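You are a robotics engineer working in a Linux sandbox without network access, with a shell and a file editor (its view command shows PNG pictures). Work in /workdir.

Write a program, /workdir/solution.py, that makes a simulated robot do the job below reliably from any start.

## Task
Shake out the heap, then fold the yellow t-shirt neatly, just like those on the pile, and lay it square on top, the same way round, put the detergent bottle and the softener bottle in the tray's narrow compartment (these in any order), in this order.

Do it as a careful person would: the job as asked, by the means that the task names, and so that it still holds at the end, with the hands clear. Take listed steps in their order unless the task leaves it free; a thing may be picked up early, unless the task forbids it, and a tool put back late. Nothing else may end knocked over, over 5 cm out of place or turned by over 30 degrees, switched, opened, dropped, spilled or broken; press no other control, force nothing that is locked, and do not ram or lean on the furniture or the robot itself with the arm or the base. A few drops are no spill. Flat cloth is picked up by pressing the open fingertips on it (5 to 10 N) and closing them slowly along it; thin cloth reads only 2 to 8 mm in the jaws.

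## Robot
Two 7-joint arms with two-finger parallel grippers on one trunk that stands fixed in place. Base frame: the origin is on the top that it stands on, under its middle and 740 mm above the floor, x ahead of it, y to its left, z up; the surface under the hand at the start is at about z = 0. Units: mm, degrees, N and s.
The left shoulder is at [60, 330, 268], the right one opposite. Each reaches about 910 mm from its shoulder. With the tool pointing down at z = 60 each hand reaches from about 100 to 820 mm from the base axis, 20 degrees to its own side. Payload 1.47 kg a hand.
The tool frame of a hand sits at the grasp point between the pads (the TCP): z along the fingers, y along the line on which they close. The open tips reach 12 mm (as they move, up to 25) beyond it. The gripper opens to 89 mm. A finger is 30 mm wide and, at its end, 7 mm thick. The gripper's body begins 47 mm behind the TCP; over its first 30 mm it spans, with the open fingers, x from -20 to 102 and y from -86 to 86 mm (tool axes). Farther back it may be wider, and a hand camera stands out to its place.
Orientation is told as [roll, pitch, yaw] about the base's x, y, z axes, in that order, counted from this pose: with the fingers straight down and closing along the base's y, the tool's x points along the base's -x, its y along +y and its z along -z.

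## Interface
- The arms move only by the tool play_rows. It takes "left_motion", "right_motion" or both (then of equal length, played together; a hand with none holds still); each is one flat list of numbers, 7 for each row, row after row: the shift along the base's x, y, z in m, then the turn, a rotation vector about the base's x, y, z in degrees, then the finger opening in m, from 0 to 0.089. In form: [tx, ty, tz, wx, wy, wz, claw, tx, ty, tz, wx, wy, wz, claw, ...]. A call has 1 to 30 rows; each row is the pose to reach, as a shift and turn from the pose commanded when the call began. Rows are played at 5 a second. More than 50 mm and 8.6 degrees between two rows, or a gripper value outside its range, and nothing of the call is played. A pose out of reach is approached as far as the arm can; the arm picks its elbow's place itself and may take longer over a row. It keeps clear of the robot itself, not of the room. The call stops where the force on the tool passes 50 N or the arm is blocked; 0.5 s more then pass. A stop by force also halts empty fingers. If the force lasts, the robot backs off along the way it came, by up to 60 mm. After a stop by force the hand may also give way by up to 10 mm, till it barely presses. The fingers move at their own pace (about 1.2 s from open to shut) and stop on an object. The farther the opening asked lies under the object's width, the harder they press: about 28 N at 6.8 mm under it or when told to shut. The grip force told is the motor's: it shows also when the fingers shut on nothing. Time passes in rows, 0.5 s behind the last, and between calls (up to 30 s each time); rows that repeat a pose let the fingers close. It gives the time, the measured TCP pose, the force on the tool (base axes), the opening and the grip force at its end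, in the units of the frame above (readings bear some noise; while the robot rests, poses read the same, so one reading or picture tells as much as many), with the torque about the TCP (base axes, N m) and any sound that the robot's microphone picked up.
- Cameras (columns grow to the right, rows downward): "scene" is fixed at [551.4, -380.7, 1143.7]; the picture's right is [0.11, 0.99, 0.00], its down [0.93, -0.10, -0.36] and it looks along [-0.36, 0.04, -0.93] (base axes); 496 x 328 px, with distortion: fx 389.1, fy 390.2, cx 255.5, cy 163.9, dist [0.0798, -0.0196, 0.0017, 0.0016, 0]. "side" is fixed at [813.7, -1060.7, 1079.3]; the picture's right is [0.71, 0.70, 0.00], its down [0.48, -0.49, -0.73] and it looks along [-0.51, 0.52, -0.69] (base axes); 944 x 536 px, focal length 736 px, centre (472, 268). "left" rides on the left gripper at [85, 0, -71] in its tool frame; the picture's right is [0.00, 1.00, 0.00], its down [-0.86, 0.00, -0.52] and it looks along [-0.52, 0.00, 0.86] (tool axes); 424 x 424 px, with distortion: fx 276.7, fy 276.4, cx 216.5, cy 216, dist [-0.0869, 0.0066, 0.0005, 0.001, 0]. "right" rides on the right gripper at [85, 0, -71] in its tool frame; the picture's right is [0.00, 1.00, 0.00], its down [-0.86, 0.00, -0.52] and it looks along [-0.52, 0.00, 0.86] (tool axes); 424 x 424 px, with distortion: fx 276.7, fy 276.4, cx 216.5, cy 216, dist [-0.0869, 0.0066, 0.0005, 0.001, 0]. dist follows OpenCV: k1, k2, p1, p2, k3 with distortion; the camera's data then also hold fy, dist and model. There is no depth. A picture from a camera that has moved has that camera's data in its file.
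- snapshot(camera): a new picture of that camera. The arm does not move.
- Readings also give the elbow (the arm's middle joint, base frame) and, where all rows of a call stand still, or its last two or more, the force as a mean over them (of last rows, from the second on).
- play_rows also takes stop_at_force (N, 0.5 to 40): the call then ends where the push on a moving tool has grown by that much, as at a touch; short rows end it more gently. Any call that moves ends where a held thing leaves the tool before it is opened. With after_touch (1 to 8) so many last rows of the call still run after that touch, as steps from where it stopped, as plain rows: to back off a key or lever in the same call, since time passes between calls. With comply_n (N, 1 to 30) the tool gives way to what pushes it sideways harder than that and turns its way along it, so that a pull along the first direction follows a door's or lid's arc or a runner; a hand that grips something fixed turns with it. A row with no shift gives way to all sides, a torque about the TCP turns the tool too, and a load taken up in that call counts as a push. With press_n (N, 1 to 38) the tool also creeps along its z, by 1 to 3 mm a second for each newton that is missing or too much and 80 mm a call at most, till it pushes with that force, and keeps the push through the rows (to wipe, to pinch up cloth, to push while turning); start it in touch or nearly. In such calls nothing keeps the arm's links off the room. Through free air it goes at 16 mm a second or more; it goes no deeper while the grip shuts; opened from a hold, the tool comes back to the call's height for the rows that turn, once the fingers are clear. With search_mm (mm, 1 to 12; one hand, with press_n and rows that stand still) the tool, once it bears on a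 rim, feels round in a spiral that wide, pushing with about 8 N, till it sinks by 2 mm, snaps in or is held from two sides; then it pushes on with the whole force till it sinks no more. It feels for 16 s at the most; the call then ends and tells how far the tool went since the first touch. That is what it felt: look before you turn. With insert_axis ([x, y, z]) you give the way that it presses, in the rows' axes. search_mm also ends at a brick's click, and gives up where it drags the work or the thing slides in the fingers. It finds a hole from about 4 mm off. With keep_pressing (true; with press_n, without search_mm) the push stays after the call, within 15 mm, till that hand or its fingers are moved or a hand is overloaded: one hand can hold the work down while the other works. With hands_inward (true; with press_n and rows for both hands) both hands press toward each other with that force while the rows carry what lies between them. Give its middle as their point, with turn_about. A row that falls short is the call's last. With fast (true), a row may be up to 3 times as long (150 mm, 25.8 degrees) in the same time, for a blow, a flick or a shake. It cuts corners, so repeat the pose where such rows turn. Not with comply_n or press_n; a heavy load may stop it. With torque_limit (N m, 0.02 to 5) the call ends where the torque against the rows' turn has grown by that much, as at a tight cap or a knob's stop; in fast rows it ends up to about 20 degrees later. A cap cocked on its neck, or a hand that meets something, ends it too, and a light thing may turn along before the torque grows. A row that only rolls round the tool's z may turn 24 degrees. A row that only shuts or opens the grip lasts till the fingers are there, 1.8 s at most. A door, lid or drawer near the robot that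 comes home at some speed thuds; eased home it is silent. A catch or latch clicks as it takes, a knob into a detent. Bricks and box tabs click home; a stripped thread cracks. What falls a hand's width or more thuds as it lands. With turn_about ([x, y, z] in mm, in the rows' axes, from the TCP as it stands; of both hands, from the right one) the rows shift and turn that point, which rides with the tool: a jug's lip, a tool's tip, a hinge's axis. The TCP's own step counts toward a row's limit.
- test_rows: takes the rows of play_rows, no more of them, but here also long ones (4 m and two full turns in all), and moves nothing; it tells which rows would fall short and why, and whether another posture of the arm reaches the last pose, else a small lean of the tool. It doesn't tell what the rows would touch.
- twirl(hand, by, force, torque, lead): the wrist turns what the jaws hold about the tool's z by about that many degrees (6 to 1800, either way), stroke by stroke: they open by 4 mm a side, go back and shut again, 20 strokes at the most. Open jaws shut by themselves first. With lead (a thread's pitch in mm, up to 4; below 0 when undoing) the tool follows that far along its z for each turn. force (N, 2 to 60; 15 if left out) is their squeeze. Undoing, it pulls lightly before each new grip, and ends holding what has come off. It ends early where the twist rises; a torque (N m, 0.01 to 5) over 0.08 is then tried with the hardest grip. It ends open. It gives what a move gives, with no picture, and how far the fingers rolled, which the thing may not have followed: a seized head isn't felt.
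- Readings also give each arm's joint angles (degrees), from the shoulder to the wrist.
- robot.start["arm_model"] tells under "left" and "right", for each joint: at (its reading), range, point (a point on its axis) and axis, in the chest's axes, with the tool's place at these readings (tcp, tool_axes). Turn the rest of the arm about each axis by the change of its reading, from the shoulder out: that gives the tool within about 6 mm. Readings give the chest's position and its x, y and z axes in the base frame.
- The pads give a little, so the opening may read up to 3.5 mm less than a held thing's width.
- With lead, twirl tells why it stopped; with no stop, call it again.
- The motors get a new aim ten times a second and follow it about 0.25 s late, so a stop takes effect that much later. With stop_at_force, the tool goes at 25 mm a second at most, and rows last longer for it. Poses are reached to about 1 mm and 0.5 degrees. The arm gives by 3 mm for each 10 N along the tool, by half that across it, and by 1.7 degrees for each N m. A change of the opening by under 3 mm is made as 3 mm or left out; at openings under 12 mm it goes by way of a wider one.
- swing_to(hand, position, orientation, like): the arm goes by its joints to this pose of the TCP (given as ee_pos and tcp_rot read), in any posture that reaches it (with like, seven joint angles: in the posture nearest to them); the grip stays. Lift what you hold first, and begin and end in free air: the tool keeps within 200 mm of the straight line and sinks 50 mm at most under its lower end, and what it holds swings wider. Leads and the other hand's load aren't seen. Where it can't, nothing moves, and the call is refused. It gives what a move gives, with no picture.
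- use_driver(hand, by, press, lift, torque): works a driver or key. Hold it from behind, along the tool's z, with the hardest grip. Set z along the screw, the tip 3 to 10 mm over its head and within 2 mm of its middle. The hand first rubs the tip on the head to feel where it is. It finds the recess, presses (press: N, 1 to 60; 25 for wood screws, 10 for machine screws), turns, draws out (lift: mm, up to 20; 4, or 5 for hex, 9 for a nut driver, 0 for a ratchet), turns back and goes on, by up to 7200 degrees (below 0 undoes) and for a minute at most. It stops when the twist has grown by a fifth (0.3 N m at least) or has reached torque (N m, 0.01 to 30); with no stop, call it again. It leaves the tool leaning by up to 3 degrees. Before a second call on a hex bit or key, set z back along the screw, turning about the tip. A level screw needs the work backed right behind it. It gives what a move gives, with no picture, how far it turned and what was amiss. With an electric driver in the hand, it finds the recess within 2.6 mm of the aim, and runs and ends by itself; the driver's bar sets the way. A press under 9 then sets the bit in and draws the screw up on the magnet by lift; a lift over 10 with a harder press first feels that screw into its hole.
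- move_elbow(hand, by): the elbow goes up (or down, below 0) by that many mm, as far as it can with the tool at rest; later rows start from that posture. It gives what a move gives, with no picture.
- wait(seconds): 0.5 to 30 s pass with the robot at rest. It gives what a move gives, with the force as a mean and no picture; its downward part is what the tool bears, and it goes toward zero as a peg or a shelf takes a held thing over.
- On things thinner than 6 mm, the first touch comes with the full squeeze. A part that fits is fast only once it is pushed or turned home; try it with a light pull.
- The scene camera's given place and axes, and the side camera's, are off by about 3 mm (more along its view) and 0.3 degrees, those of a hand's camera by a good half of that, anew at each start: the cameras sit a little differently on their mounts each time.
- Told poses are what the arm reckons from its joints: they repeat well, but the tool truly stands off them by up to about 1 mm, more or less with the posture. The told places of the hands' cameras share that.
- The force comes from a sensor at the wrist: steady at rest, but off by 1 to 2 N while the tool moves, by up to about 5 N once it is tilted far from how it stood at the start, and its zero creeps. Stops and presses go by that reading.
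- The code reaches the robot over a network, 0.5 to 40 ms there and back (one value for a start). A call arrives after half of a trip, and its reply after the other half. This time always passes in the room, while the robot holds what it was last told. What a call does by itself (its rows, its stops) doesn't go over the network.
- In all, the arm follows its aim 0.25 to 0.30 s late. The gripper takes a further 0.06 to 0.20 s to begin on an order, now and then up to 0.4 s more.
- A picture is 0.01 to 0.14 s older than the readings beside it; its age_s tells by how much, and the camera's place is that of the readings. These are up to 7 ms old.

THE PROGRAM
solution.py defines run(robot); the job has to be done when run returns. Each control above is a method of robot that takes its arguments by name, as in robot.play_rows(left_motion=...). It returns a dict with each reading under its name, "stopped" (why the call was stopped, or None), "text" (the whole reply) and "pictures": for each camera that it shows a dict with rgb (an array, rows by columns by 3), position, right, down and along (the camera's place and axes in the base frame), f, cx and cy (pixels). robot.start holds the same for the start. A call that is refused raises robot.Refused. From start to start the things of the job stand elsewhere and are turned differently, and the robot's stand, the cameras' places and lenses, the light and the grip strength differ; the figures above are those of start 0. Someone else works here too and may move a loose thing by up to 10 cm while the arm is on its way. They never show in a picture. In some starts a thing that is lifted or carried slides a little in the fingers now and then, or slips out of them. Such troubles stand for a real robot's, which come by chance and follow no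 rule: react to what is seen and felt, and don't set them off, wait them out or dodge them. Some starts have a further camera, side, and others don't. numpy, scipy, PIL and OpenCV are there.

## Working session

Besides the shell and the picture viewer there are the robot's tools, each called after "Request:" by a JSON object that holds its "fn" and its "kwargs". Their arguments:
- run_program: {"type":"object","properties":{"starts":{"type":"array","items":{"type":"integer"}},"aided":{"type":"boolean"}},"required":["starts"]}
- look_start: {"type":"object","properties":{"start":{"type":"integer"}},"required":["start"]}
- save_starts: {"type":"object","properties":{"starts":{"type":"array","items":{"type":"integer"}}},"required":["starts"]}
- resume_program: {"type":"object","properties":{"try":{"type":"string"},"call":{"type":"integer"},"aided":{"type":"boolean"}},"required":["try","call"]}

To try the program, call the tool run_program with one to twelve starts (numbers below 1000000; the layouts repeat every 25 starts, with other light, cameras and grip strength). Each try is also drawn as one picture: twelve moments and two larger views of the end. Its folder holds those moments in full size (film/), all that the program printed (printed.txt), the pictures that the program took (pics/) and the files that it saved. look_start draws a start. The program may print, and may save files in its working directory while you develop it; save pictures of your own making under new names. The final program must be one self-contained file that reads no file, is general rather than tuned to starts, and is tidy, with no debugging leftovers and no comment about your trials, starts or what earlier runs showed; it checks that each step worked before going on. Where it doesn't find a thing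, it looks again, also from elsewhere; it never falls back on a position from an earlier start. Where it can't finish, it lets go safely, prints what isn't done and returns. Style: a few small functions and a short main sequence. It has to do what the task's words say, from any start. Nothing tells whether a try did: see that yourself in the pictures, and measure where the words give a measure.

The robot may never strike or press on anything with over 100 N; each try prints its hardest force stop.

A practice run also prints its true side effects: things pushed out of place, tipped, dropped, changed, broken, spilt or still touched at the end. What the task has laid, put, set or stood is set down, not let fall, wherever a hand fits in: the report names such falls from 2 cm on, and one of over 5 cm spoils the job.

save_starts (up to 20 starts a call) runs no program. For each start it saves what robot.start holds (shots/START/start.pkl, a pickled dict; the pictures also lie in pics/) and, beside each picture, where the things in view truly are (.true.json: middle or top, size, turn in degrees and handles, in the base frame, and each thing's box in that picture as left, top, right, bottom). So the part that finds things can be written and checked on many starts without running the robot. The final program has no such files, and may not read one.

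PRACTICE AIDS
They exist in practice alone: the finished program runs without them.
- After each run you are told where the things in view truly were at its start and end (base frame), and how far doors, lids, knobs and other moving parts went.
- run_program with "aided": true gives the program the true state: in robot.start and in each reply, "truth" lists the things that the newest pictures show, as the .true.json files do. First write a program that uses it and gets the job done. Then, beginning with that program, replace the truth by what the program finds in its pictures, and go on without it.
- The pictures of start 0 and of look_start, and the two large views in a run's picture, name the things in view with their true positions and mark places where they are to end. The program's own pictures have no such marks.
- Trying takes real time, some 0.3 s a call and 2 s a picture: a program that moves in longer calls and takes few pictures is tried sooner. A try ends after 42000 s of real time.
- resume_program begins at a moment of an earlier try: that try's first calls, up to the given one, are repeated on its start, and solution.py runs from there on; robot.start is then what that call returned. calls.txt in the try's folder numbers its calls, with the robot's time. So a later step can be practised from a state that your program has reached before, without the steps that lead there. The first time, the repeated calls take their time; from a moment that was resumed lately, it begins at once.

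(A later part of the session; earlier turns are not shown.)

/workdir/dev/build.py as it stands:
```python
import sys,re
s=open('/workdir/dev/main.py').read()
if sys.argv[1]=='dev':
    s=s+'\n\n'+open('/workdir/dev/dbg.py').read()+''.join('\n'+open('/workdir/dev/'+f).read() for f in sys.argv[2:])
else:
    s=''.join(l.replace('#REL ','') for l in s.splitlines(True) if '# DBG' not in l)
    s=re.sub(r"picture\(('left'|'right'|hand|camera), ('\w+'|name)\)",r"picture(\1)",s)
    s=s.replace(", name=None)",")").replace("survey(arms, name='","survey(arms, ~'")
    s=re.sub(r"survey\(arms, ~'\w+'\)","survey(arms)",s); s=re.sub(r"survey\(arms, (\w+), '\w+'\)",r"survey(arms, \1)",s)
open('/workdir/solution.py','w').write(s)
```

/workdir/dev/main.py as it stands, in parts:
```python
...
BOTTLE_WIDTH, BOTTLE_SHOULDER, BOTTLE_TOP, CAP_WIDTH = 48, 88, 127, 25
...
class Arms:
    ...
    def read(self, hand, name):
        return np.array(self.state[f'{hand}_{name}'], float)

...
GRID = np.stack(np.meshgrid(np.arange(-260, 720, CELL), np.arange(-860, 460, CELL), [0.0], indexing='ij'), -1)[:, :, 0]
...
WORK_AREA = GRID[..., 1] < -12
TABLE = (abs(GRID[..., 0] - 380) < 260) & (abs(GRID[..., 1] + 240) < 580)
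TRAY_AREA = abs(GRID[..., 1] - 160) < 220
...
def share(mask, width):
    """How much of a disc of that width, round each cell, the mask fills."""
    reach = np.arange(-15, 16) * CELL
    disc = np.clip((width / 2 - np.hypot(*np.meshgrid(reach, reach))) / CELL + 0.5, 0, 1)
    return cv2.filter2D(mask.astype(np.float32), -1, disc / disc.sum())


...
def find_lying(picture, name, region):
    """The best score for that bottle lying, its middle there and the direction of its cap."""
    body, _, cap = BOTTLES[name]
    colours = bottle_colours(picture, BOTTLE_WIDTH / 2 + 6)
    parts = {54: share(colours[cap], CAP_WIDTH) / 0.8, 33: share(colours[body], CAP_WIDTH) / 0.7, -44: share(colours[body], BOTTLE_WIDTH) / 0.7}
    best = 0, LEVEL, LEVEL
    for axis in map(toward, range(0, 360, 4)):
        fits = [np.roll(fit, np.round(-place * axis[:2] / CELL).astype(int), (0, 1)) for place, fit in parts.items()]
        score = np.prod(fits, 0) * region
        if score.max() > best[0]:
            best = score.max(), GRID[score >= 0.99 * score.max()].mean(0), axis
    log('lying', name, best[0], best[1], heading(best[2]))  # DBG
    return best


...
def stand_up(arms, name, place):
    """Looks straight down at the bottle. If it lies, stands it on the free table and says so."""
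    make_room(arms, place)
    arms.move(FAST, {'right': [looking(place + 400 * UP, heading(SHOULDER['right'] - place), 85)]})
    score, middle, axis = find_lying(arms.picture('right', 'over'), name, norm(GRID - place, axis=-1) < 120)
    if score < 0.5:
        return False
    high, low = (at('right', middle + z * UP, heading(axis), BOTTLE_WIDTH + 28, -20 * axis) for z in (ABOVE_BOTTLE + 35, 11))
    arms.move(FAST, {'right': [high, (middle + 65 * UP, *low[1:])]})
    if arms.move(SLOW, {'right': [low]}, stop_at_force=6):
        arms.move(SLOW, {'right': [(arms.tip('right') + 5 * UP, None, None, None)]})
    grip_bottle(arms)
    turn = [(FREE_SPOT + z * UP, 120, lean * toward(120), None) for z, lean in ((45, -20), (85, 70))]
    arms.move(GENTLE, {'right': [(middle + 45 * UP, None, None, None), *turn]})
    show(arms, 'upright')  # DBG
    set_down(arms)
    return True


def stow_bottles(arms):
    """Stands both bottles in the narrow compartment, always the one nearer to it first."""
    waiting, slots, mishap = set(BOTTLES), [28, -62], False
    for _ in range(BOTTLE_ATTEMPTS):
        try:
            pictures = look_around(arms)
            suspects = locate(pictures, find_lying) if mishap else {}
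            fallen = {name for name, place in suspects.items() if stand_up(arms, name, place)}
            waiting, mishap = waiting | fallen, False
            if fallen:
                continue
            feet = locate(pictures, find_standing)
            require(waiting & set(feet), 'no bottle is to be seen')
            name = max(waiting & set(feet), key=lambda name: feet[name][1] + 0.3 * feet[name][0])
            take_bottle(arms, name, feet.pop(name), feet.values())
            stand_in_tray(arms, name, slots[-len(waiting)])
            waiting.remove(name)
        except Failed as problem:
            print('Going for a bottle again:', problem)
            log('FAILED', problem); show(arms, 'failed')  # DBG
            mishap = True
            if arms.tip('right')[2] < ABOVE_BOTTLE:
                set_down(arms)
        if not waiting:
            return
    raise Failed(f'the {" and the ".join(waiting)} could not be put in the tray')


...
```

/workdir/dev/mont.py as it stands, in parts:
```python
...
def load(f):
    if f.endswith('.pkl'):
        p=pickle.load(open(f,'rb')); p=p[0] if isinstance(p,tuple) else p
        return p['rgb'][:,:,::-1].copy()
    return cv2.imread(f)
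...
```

Request:
{"fn": "run_program", "kwargs": {"starts": [140,141,142,143,144,145,146,147], "aided": true}}

```text
start 140: the program ran to its end; ended at 272 s after 161 calls; force stops 0; side effects: none; picture: runs/023_start140/film.png
truly, at the start (base frame, mm): yellow t-shirt middle [-14.0, -550.0, 32.0], its own corners (two of the hem, then the upper outer ends) [[65.0, -556.0, 1.0], [-8.0, -554.0, 1.0], [-49.0, -445.0, 1.0], [29.0, -634.0, 1.0]], the middle of its top edge [-94.0, -515.0, 5.0], 20% lying open; detergent bottle middle [428.0, -649.0, 64.0], turned 116.0 degrees; tray's narrow compartment top [201.0, 198.0, 4.0], turned 83.0 degrees; softener bottle middle [313.0, -628.0, 64.0], turned 65.0 degrees; folded yellow t-shirt middle [372.0, 178.0, 35.0], turned 83.0 degrees; folded yellow t-shirt middle [366.0, 183.0, 14.0], turned 82.0 degrees; brown offer tray middle [329.0, 182.0, 8.0], turned 83.0 degrees
truly, at the end (base frame, mm): yellow t-shirt middle [-14.0, -550.0, 32.0], its own corners (two of the hem, then the upper outer ends) [[65.0, -556.0, 1.0], [-8.0, -554.0, 1.0], [-49.0, -445.0, 1.0], [29.0, -634.0, 1.0]], the middle of its top edge [-94.0, -515.0, 5.0], 20% lying open; detergent bottle middle [193.0, 135.0, 68.0], turned -70.0 degrees; tray's narrow compartment top [201.0, 198.0, 4.0], turned 83.0 degrees; softener bottle middle [204.0, 224.0, 68.0], turned 150.0 degrees; folded yellow t-shirt middle [372.0, 178.0, 35.0], turned 83.0 degrees; folded yellow t-shirt middle [366.0, 183.0, 14.0], turned 82.0 degrees; brown offer tray middle [329.0, 182.0, 8.0], turned 83.0 degrees
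Going for a bottle again: stopped in row 1 (right hand): the held thing left the tool; the commanded pose is now the measured one
Going for a bottle again: stopped in row 8 (right hand): the held thing left the tool; the commanded pose is now the measured one
Going for a bottle again: stopped in row 12 (right hand): the held thing left the tool; the commanded pose is now the measured one
Going for a bottle again: stopped in row 17 (right hand): the held thing left the tool; the commanded pose is now the measured one

start 141: the program ran to its end; ended at 144 s after 85 calls; force stops 0; side effects: none; picture: runs/023_start141/film.png
truly, at the start (base frame, mm): yellow t-shirt middle [104.0, -542.0, 32.0], its own corners (two of the hem, then the upper outer ends) [[182.0, -560.0, 1.0], [110.0, -547.0, 1.0], [85.0, -433.0, 1.0], [135.0, -632.0, 1.0]], the middle of its top edge [30.0, -496.0, 5.0], 20% lying open; detergent bottle middle [473.0, -647.0, 64.0], turned 81.0 degrees; tray's narrow compartment top [300.0, 199.0, 4.0], turned 78.0 degrees; softener bottle middle [394.0, -626.0, 64.0], turned 97.0 degrees; folded yellow t-shirt middle [468.0, 166.0, 35.0], turned 79.0 degrees; folded yellow t-shirt middle [462.0, 172.0, 14.0], turned 78.0 degrees; brown offer tray middle [425.0, 173.0, 8.0], turned 78.0 degrees
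truly, at the end (base frame, mm): yellow t-shirt middle [104.0, -542.0, 32.0], its own corners (two of the hem, then the upper outer ends) [[182.0, -560.0, 1.0], [110.0, -547.0, 1.0], [85.0, -433.0, 1.0], [135.0, -632.0, 1.0]], the middle of its top edge [30.0, -496.0, 5.0], 20% lying open; detergent bottle middle [285.0, 140.0, 68.0], turned -104.0 degrees; tray's narrow compartment top [300.0, 199.0, 4.0], turned 78.0 degrees; softener bottle middle [306.0, 229.0, 68.0], turned 25.0 degrees; folded yellow t-shirt middle [468.0, 166.0, 35.0], turned 79.0 degrees; folded yellow t-shirt middle [462.0, 172.0, 14.0], turned 78.0 degrees; brown offer tray middle [425.0, 173.0, 8.0], turned 78.0 degrees
Going for a bottle again: stopped in row 8 (right hand): the held thing left the tool; the commanded pose is now the measured one

start 142: the program ran to its end; ended at 125 s after 69 calls; force stops 0; side effects: none; picture: runs/023_start142/film.png
truly, at the start (base frame, mm): yellow t-shirt middle [-13.0, -577.0, 32.0], its own corners (two of the hem, then the upper outer ends) [[64.0, -558.0, 1.0], [-6.0, -579.0, 1.0], [-80.0, -489.0, 1.0], [55.0, -642.0, 1.0]], the middle of its top edge [-100.0, -570.0, 5.0], 20% lying open; detergent bottle middle [419.0, -639.0, 64.0], turned 86.0 degrees; tray's narrow compartment top [197.0, 158.0, 4.0], turned 80.0 degrees; softener bottle middle [310.0, -633.0, 64.0], turned 92.0 degrees; folded yellow t-shirt middle [367.0, 130.0, 35.0], turned 81.0 degrees; folded yellow t-shirt middle [361.0, 137.0, 14.0], turned 80.0 degrees; brown offer tray middle [324.0, 136.0, 8.0], turned 80.0 degrees
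truly, at the end (base frame, mm): yellow t-shirt middle [-13.0, -577.0, 32.0], its own corners (two of the hem, then the upper outer ends) [[64.0, -558.0, 1.0], [-6.0, -579.0, 1.0], [-80.0, -489.0, 1.0], [55.0, -642.0, 1.0]], the middle of its top edge [-100.0, -570.0, 5.0], 20% lying open; detergent bottle middle [201.0, 186.0, 68.0], turned -10.0 degrees; tray's narrow compartment top [197.0, 158.0, 4.0], turned 80.0 degrees; softener bottle middle [185.0, 97.0, 68.0], turned -92.0 degrees; folded yellow t-shirt middle [367.0, 130.0, 35.0], turned 81.0 degrees; folded yellow t-shirt middle [361.0, 137.0, 14.0], turned 80.0 degrees; brown offer tray middle [324.0, 136.0, 8.0], turned 80.0 degrees

start 143: the program ran to its end; ended at 120 s after 68 calls; force stops 0; side effects: none; picture: runs/023_start143/film.png
truly, at the start (base frame, mm): yellow t-shirt middle [-50.0, -646.0, 32.0], its own corners (two of the hem, then the upper outer ends) [[30.0, -647.0, 1.0], [-43.0, -650.0, 1.0], [-92.0, -544.0, 1.0], [0.0, -727.0, 1.0]], the middle of its top edge [-132.0, -617.0, 5.0], 21% lying open; detergent bottle middle [415.0, -653.0, 64.0], turned 84.0 degrees; tray's narrow compartment top [211.0, 171.0, 4.0], turned 88.0 degrees; softener bottle middle [262.0, -629.0, 64.0], turned 76.0 degrees; folded yellow t-shirt middle [383.0, 166.0, 35.0], turned 88.0 degrees; folded yellow t-shirt middle [376.0, 167.0, 14.0], turned 87.0 degrees; brown offer tray middle [340.0, 166.0, 8.0], turned 88.0 degrees
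truly, at the end (base frame, mm): yellow t-shirt middle [-50.0, -646.0, 32.0], its own corners (two of the hem, then the upper outer ends) [[30.0, -647.0, 1.0], [-43.0, -650.0, 1.0], [-92.0, -544.0, 1.0], [0.0, -727.0, 1.0]], the middle of its top edge [-132.0, -617.0, 5.0], 21% lying open; detergent bottle middle [213.0, 197.0, 68.0], turned 102.0 degrees; tray's narrow compartment top [211.0, 171.0, 4.0], turned 88.0 degrees; softener bottle middle [209.0, 105.0, 68.0], turned -105.0 degrees; folded yellow t-shirt middle [383.0, 166.0, 35.0], turned 88.0 degrees; folded yellow t-shirt middle [376.0, 167.0, 14.0], turned 87.0 degrees; brown offer tray middle [340.0, 166.0, 8.0], turned 88.0 degrees

start 144: the program ran to its end; ended at 112 s after 67 calls; force stops 0; side effects: none; picture: runs/023_start144/film.png
truly, at the start (base frame, mm): yellow t-shirt middle [48.0, -555.0, 32.0], its own corners (two of the hem, then the upper outer ends) [[124.0, -579.0, 1.0], [53.0, -560.0, 1.0], [37.0, -445.0, 1.0], [72.0, -646.0, 1.0]], the middle of its top edge [-23.0, -504.0, 5.0], 21% lying open; detergent bottle middle [524.0, -643.0, 64.0], turned 89.0 degrees; tray's narrow compartment top [292.0, 212.0, 4.0], turned 78.0 degrees; softener bottle middle [397.0, -650.0, 64.0], turned 87.0 degrees; folded yellow t-shirt middle [460.0, 178.0, 35.0], turned 78.0 degrees; folded yellow t-shirt middle [455.0, 183.0, 14.0], turned 77.0 degrees; brown offer tray middle [418.0, 185.0, 8.0], turned 78.0 degrees
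truly, at the end (base frame, mm): yellow t-shirt middle [48.0, -555.0, 32.0], its own corners (two of the hem, then the upper outer ends) [[124.0, -579.0, 1.0], [53.0, -560.0, 1.0], [37.0, -445.0, 1.0], [72.0, -646.0, 1.0]], the middle of its top edge [-23.0, -504.0, 5.0], 21% lying open; detergent bottle middle [281.0, 156.0, 68.0], turned -103.0 degrees; tray's narrow compartment top [292.0, 212.0, 4.0], turned 78.0 degrees; softener bottle middle [299.0, 241.0, 68.0], turned 161.0 degrees; folded yellow t-shirt middle [460.0, 178.0, 35.0], turned 78.0 degrees; folded yellow t-shirt middle [455.0, 183.0, 14.0], turned 77.0 degrees; brown offer tray middle [418.0, 185.0, 8.0], turned 78.0 degrees

start 145: the program ran to its end; ended at 115 s after 66 calls; force stops 1, the hardest at 50 N; side effects: none; picture: runs/023_start145/film.png
truly, at the start (base frame, mm): yellow t-shirt middle [121.0, -663.0, 32.0], its own corners (two of the hem, then the upper outer ends) [[200.0, -655.0, 1.0], [128.0, -667.0, 1.0], [67.0, -567.0, 1.0], [180.0, -738.0, 1.0]], the middle of its top edge [36.0, -645.0, 5.0], 21% lying open; detergent bottle middle [483.0, -664.0, 64.0], turned 78.0 degrees; tray's narrow compartment top [293.0, 148.0, 4.0], turned 101.0 degrees; softener bottle middle [369.0, -638.0, 64.0], turned 101.0 degrees; folded yellow t-shirt middle [461.0, 183.0, 35.0], turned 101.0 degrees; brown offer tray middle [419.0, 173.0, 8.0], turned 101.0 degrees; folded yellow t-shirt middle [453.0, 175.0, 14.0], turned 100.0 degrees
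truly, at the end (base frame, mm): yellow t-shirt middle [121.0, -663.0, 32.0], its own corners (two of the hem, then the upper outer ends) [[200.0, -655.0, 1.0], [128.0, -667.0, 1.0], [67.0, -567.0, 1.0], [180.0, -738.0, 1.0]], the middle of its top edge [36.0, -645.0, 5.0], 21% lying open; detergent bottle middle [288.0, 173.0, 68.0], turned 34.0 degrees; tray's narrow compartment top [293.0, 148.0, 4.0], turned 101.0 degrees; softener bottle middle [306.0, 84.0, 68.0], turned -68.0 degrees; folded yellow t-shirt middle [461.0, 183.0, 35.0], turned 101.0 degrees; folded yellow t-shirt middle [453.0, 175.0, 14.0], turned 100.0 degrees; brown offer tray middle [419.0, 173.0, 8.0], turned 101.0 degrees
Not done: stopped in row 4 (right hand): the force on the tool passed its limit at 50 N (the readings are from after the stop); the commanded pose is now the measured one

start 146: the program ran to its end; ended at 217 s after 127 calls; force stops 0; side effects: none; picture: runs/023_start146/film.png
truly, at the start (base frame, mm): yellow t-shirt middle [1.0, -673.0, 32.0], its own corners (two of the hem, then the upper outer ends) [[79.0, -657.0, 1.0], [8.0, -675.0, 1.0], [-62.0, -582.0, 1.0], [67.0, -741.0, 1.0]], the middle of its top edge [-85.0, -662.0, 5.0], 21% lying open; detergent bottle middle [390.0, -649.0, 64.0], turned 88.0 degrees; tray's narrow compartment top [203.0, 187.0, 4.0], turned 84.0 degrees; softener bottle middle [320.0, -646.0, 64.0], turned 97.0 degrees; folded yellow t-shirt middle [374.0, 171.0, 35.0], turned 85.0 degrees; folded yellow t-shirt middle [368.0, 176.0, 14.0], turned 84.0 degrees; brown offer tray middle [331.0, 174.0, 8.0], turned 84.0 degrees
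truly, at the end (base frame, mm): yellow t-shirt middle [1.0, -673.0, 32.0], its own corners (two of the hem, then the upper outer ends) [[79.0, -657.0, 1.0], [8.0, -675.0, 1.0], [-62.0, -582.0, 1.0], [67.0, -741.0, 1.0]], the middle of its top edge [-85.0, -662.0, 5.0], 21% lying open; detergent bottle middle [203.0, 217.0, 68.0], turned 160.0 degrees; tray's narrow compartment top [203.0, 187.0, 4.0], turned 84.0 degrees; softener bottle middle [196.0, 127.0, 68.0], turned -87.0 degrees; folded yellow t-shirt middle [374.0, 171.0, 35.0], turned 85.0 degrees; folded yellow t-shirt middle [368.0, 176.0, 14.0], turned 84.0 degrees; brown offer tray middle [331.0, 174.0, 8.0], turned 84.0 degrees
Going for a bottle again: the detergent bottle does not stand where it should
Going for a bottle again: stopped in row 5 (right hand): the held thing left the tool; the commanded pose is now the measured one
Going for a bottle again: stopped in row 17 (right hand): the held thing left the tool; the commanded pose is now the measured one

start 147: the program ran to its end; ended at 205 s after 119 calls; force stops 0; side effects: none; picture: runs/023_start147/film.png
truly, at the start (base frame, mm): yellow t-shirt middle [-52.0, -649.0, 32.0], its own corners (two of the hem, then the upper outer ends) [[27.0, -654.0, 1.0], [-46.0, -653.0, 1.0], [-90.0, -545.0, 1.0], [-6.0, -732.0, 1.0]], the middle of its top edge [-133.0, -616.0, 5.0], 21% lying open; detergent bottle middle [411.0, -640.0, 64.0], turned 117.0 degrees; tray's narrow compartment top [208.0, 163.0, 4.0], turned 87.0 degrees; softener bottle middle [291.0, -636.0, 64.0], turned 87.0 degrees; folded yellow t-shirt middle [380.0, 155.0, 35.0], turned 87.0 degrees; folded yellow t-shirt middle [373.0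, 157.0, 14.0], turned 86.0 degrees; brown offer tray middle [337.0, 156.0, 8.0], turned 87.0 degrees
truly, at the end (base frame, mm): yellow t-shirt middle [-52.0, -649.0, 32.0], its own corners (two of the hem, then the upper outer ends) [[27.0, -654.0, 1.0], [-46.0, -653.0, 1.0], [-90.0, -545.0, 1.0], [-6.0, -732.0, 1.0]], the middle of its top edge [-133.0, -616.0, 5.0], 21% lying open; detergent bottle middle [210.0, 98.0, 68.0], turned -142.0 degrees; tray's narrow compartment top [208.0, 163.0, 4.0], turned 87.0 degrees; softener bottle middle [214.0, 189.0, 68.0], turned -1.0 degrees; folded yellow t-shirt middle [380.0, 155.0, 35.0], turned 87.0 degrees; folded yellow t-shirt middle [373.0, 157.0, 14.0], turned 86.0 degrees; brown offer tray middle [337.0, 156.0, 8.0], turned 87.0 degrees
Going for a bottle again: the fingers missed it
Going for a bottle again: stopped in row 15 (right hand): the held thing left the tool; the commanded pose is now the measured one
```

```bash
cd /workdir/runs; for s in 140 141 142 143 144 145 146 147; do echo "== $s"; grep -E "TOPPLE|MOVED|lying|FAILED|topple|Traceback|upright|STOP.*limit" 023_start$s/log.txt | cut -c1-130 | head -42; done
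```

```text
== 140
TOPPLE softener bottle [ 380. -120.    0.]
MOVED softener bottle [ 313. -628.   64.] [ 381. -120.   64.] 0 156.0
TOPPLED 87.87
MOVED softener bottle [ 381. -120.   64.] [384. -51.  64.] 0 159.0
MOVED softener bottle [384. -51.  64.] [ 384. -100.  100.] 0 159.0
MOVED softener bottle [ 384. -100.  100.] [204. 224.  68.] 0 150.0
FAILED stopped in row 1 (right hand): the held thing left the tool; the commanded pose is now the measured one
MOVED detergent bottle [ 428. -649.   64.] [ 429. -656.   64.] 0 122.0
lying softener bottle 0.0 [ 132. -322.    0.] -120.0
lying softener bottle 0.61 [196. 224.   0.] 164.0
lying softener bottle 0.35 [174. 244.   0.] 140.0
lying detergent bottle 0.0 [ 422. -618.    0.] -92.0
lying detergent bottle 0.27 [242. 178.   0.] -64.0
lying detergent bottle 0.71 [226.7 188.7   0. ] 0.0
lying softener bottle 0.02 [206. 226.   0.] -156.0
lying detergent bottle 0.49 [221. 217.   0.] 16.0
FAILED stopped in row 8 (right hand): the held thing left the tool; the commanded pose is now the measured one
MOVED detergent bottle [ 429. -656.   64.] [ 394. -449.   24.] 90 -1.0
lying softener bottle 0.03 [ 384. -452.    0.] 104.0
lying softener bottle 0.58 [196. 225.   0.] 164.0
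lying softener bottle 0.34 [176. 242.   0.] 140.0
lying detergent bottle 0.9 [ 396. -446.    0.] 88.0
lying detergent bottle 0.27 [242. 180.   0.] -64.0
lying detergent bottle 1.54 [ 396. -450.    0.] 92.0
lying softener bottle 0.02 [206. 226.   0.] 136.0
lying detergent bottle 1.24 [ 396. -449.    0.] 88.0
TIME upright 156.7 394 call 91
MOVED detergent bottle [ 394. -449.   24.] [ 390. -216.   64.] 0 39.0
FAILED stopped in row 12 (right hand): the held thing left the tool; the commanded pose is now the measured one
lying softener bottle 0.0 [ 142. -372.    0.] -160.0
lying softener bottle 0.64 [196. 226.   0.] 168.0
lying softener bottle 0.22 [176. 240.   0.] 144.0
lying detergent bottle 0 [0. 0. 0.] 0.0
lying detergent bottle 0.26 [224. 214.   0.] 8.0
lying detergent bottle 0.71 [228. 192.   0.] 0.0
lying softener bottle 0.02 [208. 223.   0.] -152.0
lying detergent bottle 0.5 [224. 214.   0.] 24.0
MOVED detergent bottle [ 390. -216.   64.] [299. -99.  97.] 0 -160.0
FAILED stopped in row 17 (right hand): the held thing left the tool; the commanded pose is now the measured one
MOVED detergent bottle [299. -99.  97.] [ 299. -101.   64.] 0 -62.0
lying softener bottle 0.0 [ 122. -390.    0.] 176.0
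lying softener bottle 0.63 [196. 225.   0.] 168.0
== 141
TOPPLE softener bottle [ 330. -180.    0.]
MOVED softener bottle [ 394. -626.   64.] [ 331. -180.   64.] 0 37.0
TOPPLED -168.92
MOVED softener bottle [ 331. -180.   64.] [ 266. -192.   64.] 0 38.0
MOVED softener bottle [ 266. -192.   64.] [ 301. -100.   97.] 4 15.0
MOVED softener bottle [ 301. -100.   97.] [306. 229.  68.] 0 25.0
FAILED stopped in row 8 (right hand): the held thing left the tool; the commanded pose is now the measured one
MOVED detergent bottle [ 473. -647.   64.] [ 466. -543.   64.] 0 87.0
lying softener bottle 0 [0. 0. 0.] 0.0
lying softener bottle 0.81 [122. 130.   0.] -36.0
lying softener bottle 0.68 [134. 135.   0.] -52.0
lying detergent bottle 0.0 [ 462. -586.    0.] 88.0
lying detergent bottle 0.03 [580. 146.   0.] -112.0
lying detergent bottle 0.13 [322. 194.   0.] -12.0
lying softener bottle 0.32 [110. 134.   0.] 44.0
MOVED detergent bottle [ 466. -543.   64.] [ 301. -101.   99.] 0 119.0
MOVED detergent bottle [ 301. -101.   99.] [285. 140.  68.] 0 -104.0
== 142
TOPPLE detergent bottle [ 400. -330.    0.]
MOVED detergent bottle [ 419. -639.   64.] [ 400. -331.   64.] 0 5.0
TOPPLED 150.93
MOVED detergent bottle [ 400. -331.   64.] [ 336. -292.   64.] 0 1.0
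MOVED detergent bottle [ 336. -292.   64.] [ 301. -101.   98.] 0 10.0
MOVED detergent bottle [ 301. -101.   98.] [201. 186.  68.] 0 -10.0
MOVED softener bottle [ 310. -633.   64.] [299. -99.  97.] 1 129.0
MOVED softener bottle [299. -99.  97.] [185.  97.  68.] 0 -92.0
== 143
TOPPLE detergent bottle [260. -90.   0.]
MOVED detergent bottle [ 415. -653.   64.] [260. -89.  64.] 0 103.0
TOPPLED -157.13
MOVED detergent bottle [260. -89.  64.] [ 201. -113.   64.] 0 106.0
MOVED detergent bottle [ 201. -113.   64.] [ 202. -100.   98.] 3 106.0
MOVED detergent bottle [ 202. -100.   98.] [213. 197.  68.] 0 102.0
MOVED softener bottle [ 262. -629.   64.] [298. -98.  98.] 0 108.0
MOVED softener bottle [298. -98.  98.] [209. 105.  68.] 0 -105.0
== 144
TOPPLE softener bottle [ 400. -330.    0.]
MOVED softener bottle [ 397. -650.   64.] [ 401. -328.   64.] 0 -7.0
TOPPLED -135.33
MOVED softener bottle [ 401. -328.   64.] [ 355. -374.   64.] 0 -7.0
MOVED softener bottle [ 355. -374.   64.] [ 300. -101.   98.] 0 -175.0
MOVED softener bottle [ 300. -101.   98.] [299. 241.  68.] 0 161.0
MOVED detergent bottle [ 524. -643.   64.] [ 300. -101.   98.] 0 120.0
MOVED detergent bottle [ 300. -101.   98.] [281. 156.  68.] 0 -103.0
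== 145
TOPPLE detergent bottle [ 400. -330.    0.]
MOVED detergent bottle [ 483. -664.   64.] [ 400. -329.   64.] 0 27.0
STOP 22 stopped in row 4 (right hand): the force on the tool passed its limit at 50 N (the readings are from after the stop); the 
MOVED detergent bottle [ 400. -329.   64.] [ 401. -296.   64.] 0 23.0
MOVED detergent bottle [ 401. -296.   64.] [299. -98.  98.] 0 -129.0
MOVED detergent bottle [299. -98.  98.] [288. 173.  68.] 0 34.0
MOVED softener bottle [ 369. -638.   64.] [298. -97.  99.] 0 132.0
MOVED softener bottle [298. -97.  99.] [306.  84.  68.] 0 -68.0
== 146
TOPPLE detergent bottle [260. -90.   0.]
MOVED detergent bottle [ 390. -649.   64.] [260. -88.  64.] 0 23.0
TOPPLED -17.8
MOVED detergent bottle [260. -88.  64.] [ 369. -132.   24.] 90 67.0
FAILED the detergent bottle does not stand where it should
lying softener bottle 0.12 [ 316. -634.    0.] -152.0
lying softener bottle 0.0 [332. -80.   0.] -76.0
lying softener bottle 1.45 [ 310. -662.    0.] -120.0
lying detergent bottle 0.0 [ 148. -776.    0.] 132.0
lying detergent bottle 1.16 [ 370. -127.    0.] -24.0
lying detergent bottle 1.15 [ 370. -128.    0.] -24.0
lying softener bottle 0.0 [ 316. -632.    0.] -76.0
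lying detergent bottle 1.66 [ 372. -128.    0.] -24.0
FAILED stopped in row 5 (right hand): the held thing left the tool; the commanded pose is now the measured one
lying softener bottle 0.13 [ 326. -651.    0.] -144.0
lying softener bottle 0.0 [ 357. -124.    0.] 180.0
lying softener bottle 1.37 [ 311. -662.    0.] -120.0
lying detergent bottle 0.0 [ 156. -776.    0.] 140.0
lying detergent bottle 1.19 [ 368. -125.    0.] -16.0
lying detergent bottle 1.15 [ 368. -128.    0.] -16.0
lying softener bottle 0.0 [ 316. -632.    0.] -68.0
lying detergent bottle 1.66 [ 370. -128.    0.] -16.0
FAILED stopped in row 17 (right hand): the held thing left the tool; the commanded pose is now the measured one
MOVED detergent bottle [ 367. -131.   24.] [ 380. -180.   24.] 90 173.0
lying softener bottle 0.14 [ 326. -651.    0.] -144.0
lying softener bottle 0.0 [122. 166.   0.] -20.0
lying softener bottle 1.42 [ 310. -662.    0.] -120.0
lying detergent bottle 0.0 [ 384. -214.    0.] 120.0
lying detergent bottle 0.14 [228. 213.   0.] 4.0
lying detergent bottle 0.86 [ 390. -176.    0.] 88.0
lying softener bottle 0.0 [ 316. -632.    0.] -76.0
lying detergent bottle 1.03 [ 385. -176.    0.] 84.0
TIME upright 126.7 331 call 78
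MOVED detergent bottle [ 380. -180.   24.] [ 387. -211.   64.] 0 165.0
MOVED detergent bottle [ 387. -211.   64.] [299. -98.  99.] 0 24.0
MOVED detergent bottle [299. -98.  99.] [203. 217.  68.] 0 160.0
MOVED softener bottle [ 320. -646.   64.] [298. -96.  99.] 0 128.0
MOVED softener bottle [298. -96.  99.] [196. 127.  68.] 0 -87.0
== 147
TOPPLE softener bottle [ 400. -330.    0.]
MOVED softener bottle [ 291. -636.   64.] [ 402. -327.   64.] 0 149.0
TOPPLED -86.19
MOVED softener bottle [ 402. -327.   64.] [ 400. -443.   24.] 90 177.0
FAILED the fingers missed it
lying softener bottle 2.16 [ 401. -442.    0.] -92.0
lying softener bottle 0.0 [122. 151.   0.] 0.0
lying softener bottle 1.62 [ 402. -444.    0.] -92.0
lying detergent bottle 0.0 [ 406. -606.    0.] -96.0
lying detergent bottle 0.14 [498. 141.   0.] -104.0
lying detergent bottle 0.25 [ 410. -648.    0.] -112.0
lying softener bottle 1.94 [ 400. -445.    0.] -92.0
TIME upright 82.9 210 call 49
MOVED softener bottle [ 400. -443.   24.] [ 386. -211.   64.] 0 3.0
MOVED softener bottle [ 386. -211.   64.] [298. -98.  98.] 0 -137.0
MOVED softener bottle [298. -98.  98.] [214. 189.  68.] 0 -1.0
MOVED detergent bottle [ 411. -640.   64.] [298. -98. 100.] 0 148.0
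FAILED stopped in row 15 (right hand): the held thing left the tool; the commanded pose is now the measured one
MOVED detergent bottle [298. -98. 100.] [ 296. -107.   64.] 0 -139.0
lying softener bottle 0.0 [ 142. -147.    0.] -124.0
lying softener bottle 0.62 [211.3 188.7   0. ] 176.0
lying softener bottle 0.54 [188. 220.   0.] 128.0
lying detergent bottle 0 [0. 0. 0.] 0.0
lying detergent bottle 0.19 [ 292. -112.    0.] -120.0
lying detergent bottle 0.55 [240.7 165.3   0. ] 16.0
lying softener bottle 0.04 [216. 192.   0.] -156.0
lying detergent bottle 0.5 [230. 184.   0.] 8.0
MOVED detergent bottle [ 296. -107.   64.] [ 296. -108.   98.] 0 -139.0
MOVED detergent bottle [ 296. -108.   98.] [210.  98.  68.] 0 -142.0
```

```bash
cd /workdir/runs; grep -n -A3 -E "TIME (gripped|stop|upright|down)" 023_start140/log.txt | grep -E "TIME| r " | cut -c1-150 | sed -n 1,60p; grep TEXT 023_start14*/log.txt | cut -c1-150 | grep -v "picture\|camera" | sort | uniq -c | sort -rn | head; grep -B1 -A3 "passed its limit" 023_start145/log.txt
```

```text
17:TIME gripped 15.4 37 call 9
19-   r [ 313. -630.   68.] -9 [-0.  0.] F [-0.4  0.4  0.2] w 46.8 q [-47  -2  -3 144   0  38 -40]
21:TIME stop 30.1 85 call 14
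23-   r [ 380. -120.   68.] 81 [-0. -0.] F [ 0.1  0.1 -1.9] w 46.8 q [  7  -4  26 145   2  38 -50]
24:TIME down 30.1 85 call 14
26-   r [ 380. -120.   68.] 81 [-0. -0.] F [ 0.1  0.1 -1.9] w 46.8 q [  7  -4  26 145   2  38 -50]
57:TIME gripped 60.5 151 call 35
59-   r [386. -49.  67.] 90 [ 0. -0.] F [-0.1  0.6  0.8] w 46.8 q [ 14   6  26 136  -4  39 -46]
65:TIME stop 80.0 221 call 43
67-   r [205. 225.  71.] 82 [-0. -0.] F [-0.1  0.5 -1.6] w 46.8 q [ 47  33  34 101 -22  53   7]
68:TIME down 80.0 221 call 43
70-   r [205. 225.  71.] 82 [-0. -0.] F [-0.1  0.5 -1.6] w 46.8 q [ 47  33  34 101 -22  53   7]
90:TIME gripped 98.1 269 call 55
92-   r [ 428. -651.   68.] -90 [0. 0.] F [0.1 0.2 0.3] w 46.4 q [-22  15 -20 123   8  43  43]
94:TIME stop 99.3 273 call 56
96-   r [ 427. -652.  103.] -90 [ 0. -0.] F [-0.1  0.3  0.2] w 40.3 q [-21  11 -21 122   5  48  45]
129:TIME gripped 125.7 337 call 73
131-   r [ 429. -657.   68.] -90 [ 0. -0.] F [-0.5  1.2  1.1] w 46.8 q [-29  15 -13 122   5  43  45]
133:TIME stop 128.6 346 call 75
135-   r [ 436. -437.  103.] -92 [-0. -0.] F [-0.3  0.5 -0.1] w 39.9 q [-13  -6  -2 142  -1  44  77]
159:TIME gripped 151.9 385 call 90
161-   r [ 396. -449.   11.] 88 [ -1. -20.] F [-0.2  0.9 -0.4] w 46.4 q [  9   3 -21 153 -43  28 -61]
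162:TIME upright 156.7 394 call 91
164-   r [ 381. -200.   86.] 120 [-35.  61.] F [-0.6  1.1  0.5] w 46.8 q [  12   30  -26  121   52   99 -164]
166:TIME stop 157.6 396 call 92
168-   r [ 380. -201.   85.] 120 [-35.  61.] F [-0.3  0.5  0.2] w 46.0 q [  12   30  -25  122   52   99 -164]
169:TIME down 157.6 396 call 92
171-   r [ 380. -201.   85.] 120 [-35.  61.] F [-0.3  0.5  0.2] w 46.0 q [  12   30  -25  122   52   99 -164]
188:TIME gripped 177.3 424 call 104
190-   r [ 390. -216.   70.] 90 [0. 0.] F [ 0.5 -0.1  0.9] w 46.8 q [ 24 -10  -6 152  -1  37 -70]
192:TIME stop 180.7 430 call 106
194-   r [ 390. -216.  103.] 1 [ 0. -0.] F [0.3 0.3 0.1] w 39.7 q [ 13 -15   7 150   2  44  17]
226:TIME gripped 209.3 498 call 124
228-   r [ 390. -215.   69.] 90 [-0.  0.] F [-0.1  0.4  0.8] w 46.8 q [ 27 -10  -8 152  -2  38 -69]
234:TIME stop 223.7 565 call 130
236-   r [ 300. -101.  104.] 75 [0. 0.] F [0.2 0.2 0.1] w 37.6 q [ 39 -18   4 153   2  45 -33]
269:TIME gripped 252.9 646 call 148
271-   r [ 299. -101.   67.] 90 [ 0. -0.] F [-0.2  1.2  0.7] w 46.4 q [ 43 -13   1 156   0  37 -46]
277:TIME stop 266.1 711 call 155
279-   r [194. 136.  71.] 83 [-0.  0.] F [ 0.1  0.4 -1.7] w 46.4 q [ 56  14  18 124  -6  43  -5]
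280:TIME down 266.1 711 call 155
282-   r [194. 136.  71.] 83 [-0.  0.] F [ 0.1  0.4 -1.7] w 46.4 q [ 56  14  18 124  -6  43  -5]
standing detergent bottle 0.82 [ 402. -328.    0.]
STOP 22 stopped in row 4 (right hand): the force on the tool passed its limit at 50 N (the readings are from after the stop); the commanded pose is now the measured one
TIME stop 34.2 104 call 22
   l [414. 155. 365.] 0 [14.  1.] F [0.2 0.3 0. ] w 88.8 q [ 11 -27  15 119   0  75  25]
   r [ 403. -334.   96.] 90 [-0. -0.] F [-0.1 -0.5  0.4] w 6.7 q [ 20 -16 -21 152  -8  44 -84]
```

```bash
cd /workdir/runs; for s in 146 147; do grep -A9 -E "TIME (upright)" 023_start$s/log.txt | grep -E "TIME| r " | cut -c1-150; done; grep -h -A2 "TIME down" 02*/log.txt 01*/log.txt | grep " r " | awk '{print}' | sed 's/.*\[\(.*\)\] -\?[0-9]* \[.*F.*/\1/' | awk '{print $NF}' | sort -n | uniq -c; cd ../dev; R=../runs/023_start; python3 mont.py 4 380 ${R}140/over.pkl ${R}140/over2.pkl ${R}140/over4.pkl ${R}141/over.pkl ${R}146/over2.pkl ${R}146/over6.pkl ${R}147/over.pkl ${R}147/over3.pkl
```

```text
TIME upright 126.7 331 call 78
   r [ 380. -200.   84.] 120 [-35.  61.] F [ 0.3  0.3 -1.8] w 46.3 q [  -3   28   -9  122   47   94 -160]
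TIME stop 128.2 336 call 79
   r [ 380. -200.   69.] 120 [-35.  61.] F [0.3 0.2 0.7] w 46.3 q [  -3   31   -9  122   48   92 -162]
TIME down 128.2 336 call 79
   r [ 380. -200.   69.] 120 [-35.  61.] F [0.3 0.2 0.7] w 46.3 q [  -3   31   -9  122   48   92 -162]
TIME upright 82.9 210 call 49
   r [ 381. -200.   85.] 120 [-35.  60.] F [ 0.1 -0.6 -1.9] w 46.4 q [ -12   27    0  123   44   90 -158]
TIME stop 84.6 215 call 50
   r [ 380. -200.   66.] 120 [-35.  60.] F [ 0.2 -0.2 -1.5] w 46.4 q [ -12   30    1  122   45   89 -159]
TIME down 84.6 215 call 50
   r [ 380. -200.   66.] 120 [-35.  60.] F [ 0.2 -0.2 -1.5] w 46.4 q [ -12   30    1  122   45   89 -159]
      1 66.
      4 67.
      4 68.
      2 69.
      3 70.
     20 71.
     63 72.
     44 73.
      6 74.
      1 75.
      1 76.
      5 77.
      1 78.
      2 79.
      3 80.
      1 84.
      1 85.
```

View /workdir/dev/v.png

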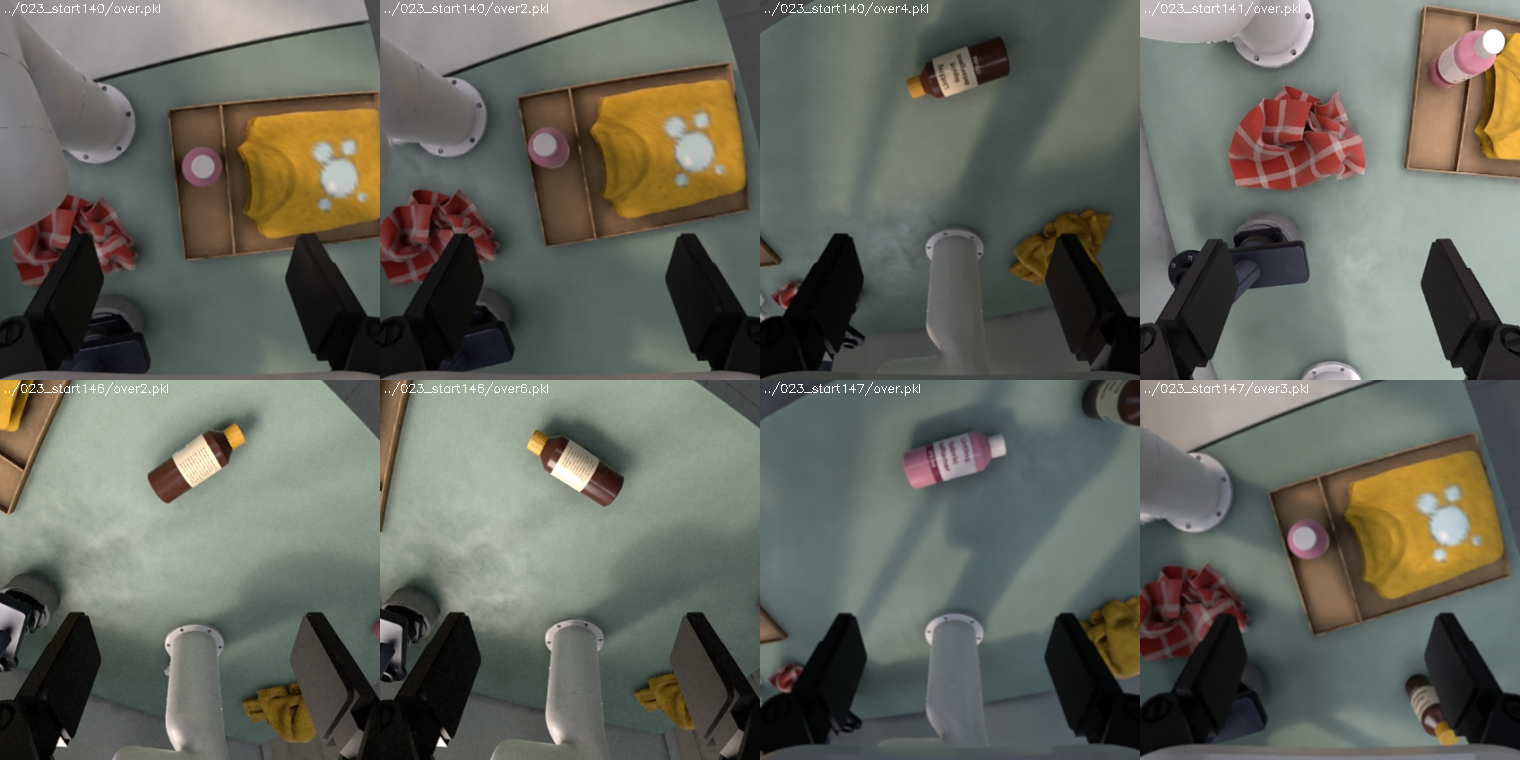

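```bash
cd /workdir/dev; python3 - <<'EOF'
s=open('main.py').read()
def rep(a,b):
    global s
    assert s.count(a)==1,(s.count(a),a)
    s=s.replace(a,b)
rep("""    parts = {54: share(colours[cap], CAP_WIDTH) / 0.8, 33: share(colours[body], CAP_WIDTH) / 0.7, -44: share(colours[body], BOTTLE_WIDTH) / 0.7}
""","""    parts = {54: (share(colours[cap], CAP_WIDTH) - share(colours[cap], 60)).clip(0) / 0.6,
             33: share(colours[body], CAP_WIDTH) / 0.7, -44: share(colours[body], BOTTLE_WIDTH) / 0.7}
""")
rep("((45, -20), (85, 70))","((60, -20), (100, 70))")
open('main.py','w').write(s)
EOF
cat > lw.py <<'EOF'
import sys,glob,pickle,numpy as np
from multiprocessing import Pool
g={'log':lambda *a:None}; exec(open('/workdir/dev/main.py').read(),g)
def one(f):
    p,tr=pickle.load(open(f,'rb')); out=[]
    for name in g['BOTTLES']:
        t=[x for x in tr or [] if x['name']==name]
        sc,m,ax=g['find_lying'](p,name,g['TABLE'])
        kind='none'; err=None
        if t:
            d=np.hypot(*(m[:2]-t[0]['centre'][:2]))
            if t[0]['tilt']>60: kind='lying'; err=(round(d),round((g['heading'](ax)-t[0]['yaw'])%180-90))
            elif d<130: kind='standing'
        out.append((kind,name[:4],'over' in f,round(float(sc),2),err,m[:2].round().tolist(),f[14:]))
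    return out
if __name__=='__main__':
    fs=[f for pat in sys.argv[1:] for f in glob.glob('/workdir/runs/'+pat) if 'side' not in f]
    with Pool(4) as P: R=[x for r in P.map(one,fs) for x in r]
    print(len(fs))
    for r in sorted(x for x in R if x[0]=='lying'): print(r)
    for r in sorted((x for x in R if x[0]=='none' or (x[0]=='standing' and x[2])),key=lambda r:-r[3])[:16]: print(r)
EOF
nproc; time python3 lw.py '023*/bottles*.pkl' '023*/over*.pkl' '020_start134/bottles1[0-1].pkl' '020_start134/bottles9.pkl' '020_start134/near[7-9].pkl'
```

```text
2
159
('lying', 'dete', False, 0.0, (35, 37), [386.0, -214.0], '023_start146/bottles16.pkl')
('lying', 'dete', False, 0.0, (675, -9), [156.0, -772.0], '023_start146/bottles7.pkl')
('lying', 'dete', False, 0.0, (677, -20), [156.0, -774.0], '023_start146/bottles13.pkl')
('lying', 'dete', False, 0.0, (681, -25), [148.0, -776.0], '023_start146/bottles10.pkl')
('lying', 'dete', False, 0.06, (463, 65), [230.0, 258.0], '023_start146/bottles17.pkl')
('lying', 'dete', False, 0.11, (651, 27), [242.0, 184.0], '023_start140/bottles17.pkl')
('lying', 'dete', False, 0.88, (11, 5), [390.0, -176.0], '023_start146/bottles18.pkl')
('lying', 'dete', False, 0.91, (4, -1), [396.0, -446.0], '023_start140/bottles16.pkl')
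('lying', 'dete', False, 1.11, (3, 0), [368.0, -128.0], '023_start146/bottles15.pkl')
('lying', 'dete', False, 1.12, (4, -1), [370.0, -128.0], '023_start146/bottles12.pkl')
('lying', 'dete', False, 1.12, (7, 3), [372.0, -126.0], '023_start146/bottles8.pkl')
('lying', 'dete', False, 1.18, (4, -1), [370.0, -128.0], '023_start146/bottles9.pkl')
('lying', 'dete', False, 1.18, (5, -1), [370.0, -127.0], '023_start146/bottles11.pkl')
('lying', 'dete', False, 1.21, (6, 0), [368.0, -125.0], '023_start146/bottles14.pkl')
('lying', 'dete', False, 1.52, (2, 3), [396.0, -450.0], '023_start140/bottles18.pkl')
('lying', 'dete', True, 0.06, (14, -28), [380.0, -125.0], '023_start146/over3.pkl')
('lying', 'dete', True, 0.11, (16, -25), [380.0, -121.0], '023_start146/over.pkl')
('lying', 'dete', True, 0.25, (700, -81), [218.0, 228.0], '023_start140/over3.pkl')
('lying', 'dete', True, 0.35, (35, 9), [386.0, -214.0], '023_start146/over5.pkl')
('lying', 'dete', True, 1.09, (6, 1), [384.0, -176.0], '023_start146/over6.pkl')
('lying', 'dete', True, 1.27, (2, -1), [396.0, -450.0], '023_start140/over4.pkl')
('lying', 'dete', True, 1.76, (4, 0), [370.0, -128.0], '023_start146/over4.pkl')
('lying', 'dete', True, 1.76, (5, -1), [372.0, -128.0], '023_start146/over2.pkl')
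('lying', 'soft', False, 0.0, (244, -31), [152.0, -264.0], '020_start134/bottles11.pkl')
('lying', 'soft', False, 0.0, (657, 85), [124.0, 153.0], '023_start147/bottles8.pkl')
('lying', 'soft', False, 0.0, (658, -87), [122.0, 153.0], '023_start147/bottles11.pkl')
('lying', 'soft', False, 0.34, (9, 1), [218.0, -20.0], '020_start134/bottles10.pkl')
('lying', 'soft', False, 1.45, (2, 1), [402.0, -444.0], '023_start147/bottles9.pkl')
('lying', 'soft', False, 1.46, (8, 5), [216.0, -20.0], '020_start134/bottles9.pkl')
('lying', 'soft', False, 1.54, (3, 1), [402.0, -445.0], '023_start147/bottles12.pkl')
('lying', 'soft', False, 1.65, (4, -3), [214.0, -24.0], '020_start134/near7.pkl')
('lying', 'soft', False, 1.82, (1, 1), [214.0, -27.0], '020_start134/near9.pkl')
('lying', 'soft', False, 1.9, (2, 1), [214.0, -26.0], '020_start134/near8.pkl')
('lying', 'soft', False, 2.07, (1, 1), [401.0, -443.0], '023_start147/bottles7.pkl')
('lying', 'soft', False, 2.1, (2, 1), [402.0, -443.0], '023_start147/bottles10.pkl')
('lying', 'soft', True, 1.96, (2, 1), [400.0, -445.0], '023_start147/over.pkl')
('none', 'soft', False, 0.74, None, [130.0, 150.0], '023_start145/bottles5.pkl')
('none', 'soft', False, 0.7, None, [123.0, 129.0], '023_start145/bottles11.pkl')
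('none', 'soft', False, 0.69, None, [122.0, 185.0], '023_start144/bottles9.pkl')
('none', 'soft', False, 0.69, None, [122.0, 182.0], '023_start144/bottles6.pkl')
('none', 'soft', False, 0.69, None, [128.0, 150.0], '023_start145/bottles2.pkl')
('none', 'soft', False, 0.68, None, [129.0, 150.0], '023_start145/bottles8.pkl')
('none', 'soft', False, 0.66, None, [122.0, 130.0], '023_start141/bottles2.pkl')
('none', 'soft', False, 0.64, None, [122.0, 130.0], '023_start141/bottles14.pkl')
('none', 'soft', False, 0.62, None, [122.0, 140.0], '023_start141/bottles11.pkl')
('standing', 'dete', True, 0.61, None, [310.0, -122.0], '023_start140/over8.pkl')
('none', 'soft', False, 0.59, None, [128.0, 146.0], '023_start141/bottles8.pkl')
('none', 'soft', False, 0.59, None, [127.0, 147.0], '023_start141/bottles5.pkl')
('none', 'soft', False, 0.58, None, [124.0, 132.0], '023_start144/bottles11.pkl')
('none', 'soft', False, 0.57, None, [122.0, 180.0], '023_start141/bottles9.pkl')
('none', 'soft', False, 0.56, None, [122.0, 180.0], '023_start141/bottles12.pkl')
('none', 'soft', False, 0.55, None, [124.0, 132.0], '023_start144/bottles8.pkl')
real	0m36.846s
user	1m5.020s
sys	0m5.919s
```

```bash
cd /workdir/dev; python3 - <<'EOF'
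s=open('main.py').read()
def rep(a,b):
    global s
    assert s.count(a)==1,(s.count(a),a)
    s=s.replace(a,b)
rep("""    parts = {54: (share(colours[cap], CAP_WIDTH) - share(colours[cap], 60)).clip(0) / 0.6,
             33: share(colours[body], CAP_WIDTH) / 0.7, -44: share(colours[body], BOTTLE_WIDTH) / 0.7}
""","""    parts = {54: 2.5 * (share(colours[cap], CAP_WIDTH) - share(colours[cap], 60)).clip(0),
             33: share(colours[body], CAP_WIDTH), -44: share(colours[body], BOTTLE_WIDTH)}
""")
rep("(abs(GRID[..., 0] - 380) < 260)","(abs(GRID[..., 0] - 395) < 250)")
rep("""            fallen = {name for name, place in suspects.items() if stand_up(arms, name, place)}
            waiting, mishap = waiting | fallen, False
            if fallen:
                continue
""","""            fallen = next((name for name, place in suspects.items() if stand_up(arms, name, place)), None)
            mishap = False
            if fallen:
                waiting.add(fallen)
                continue
""")
open('main.py','w').write(s)
EOF
cat only_bottles.py; python3 build.py dev only_bottles.py; python3 -m py_compile ../solution.py
```

```text
STEPS = stow_bottles,; BOTTLE_ATTEMPTS = 10
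```

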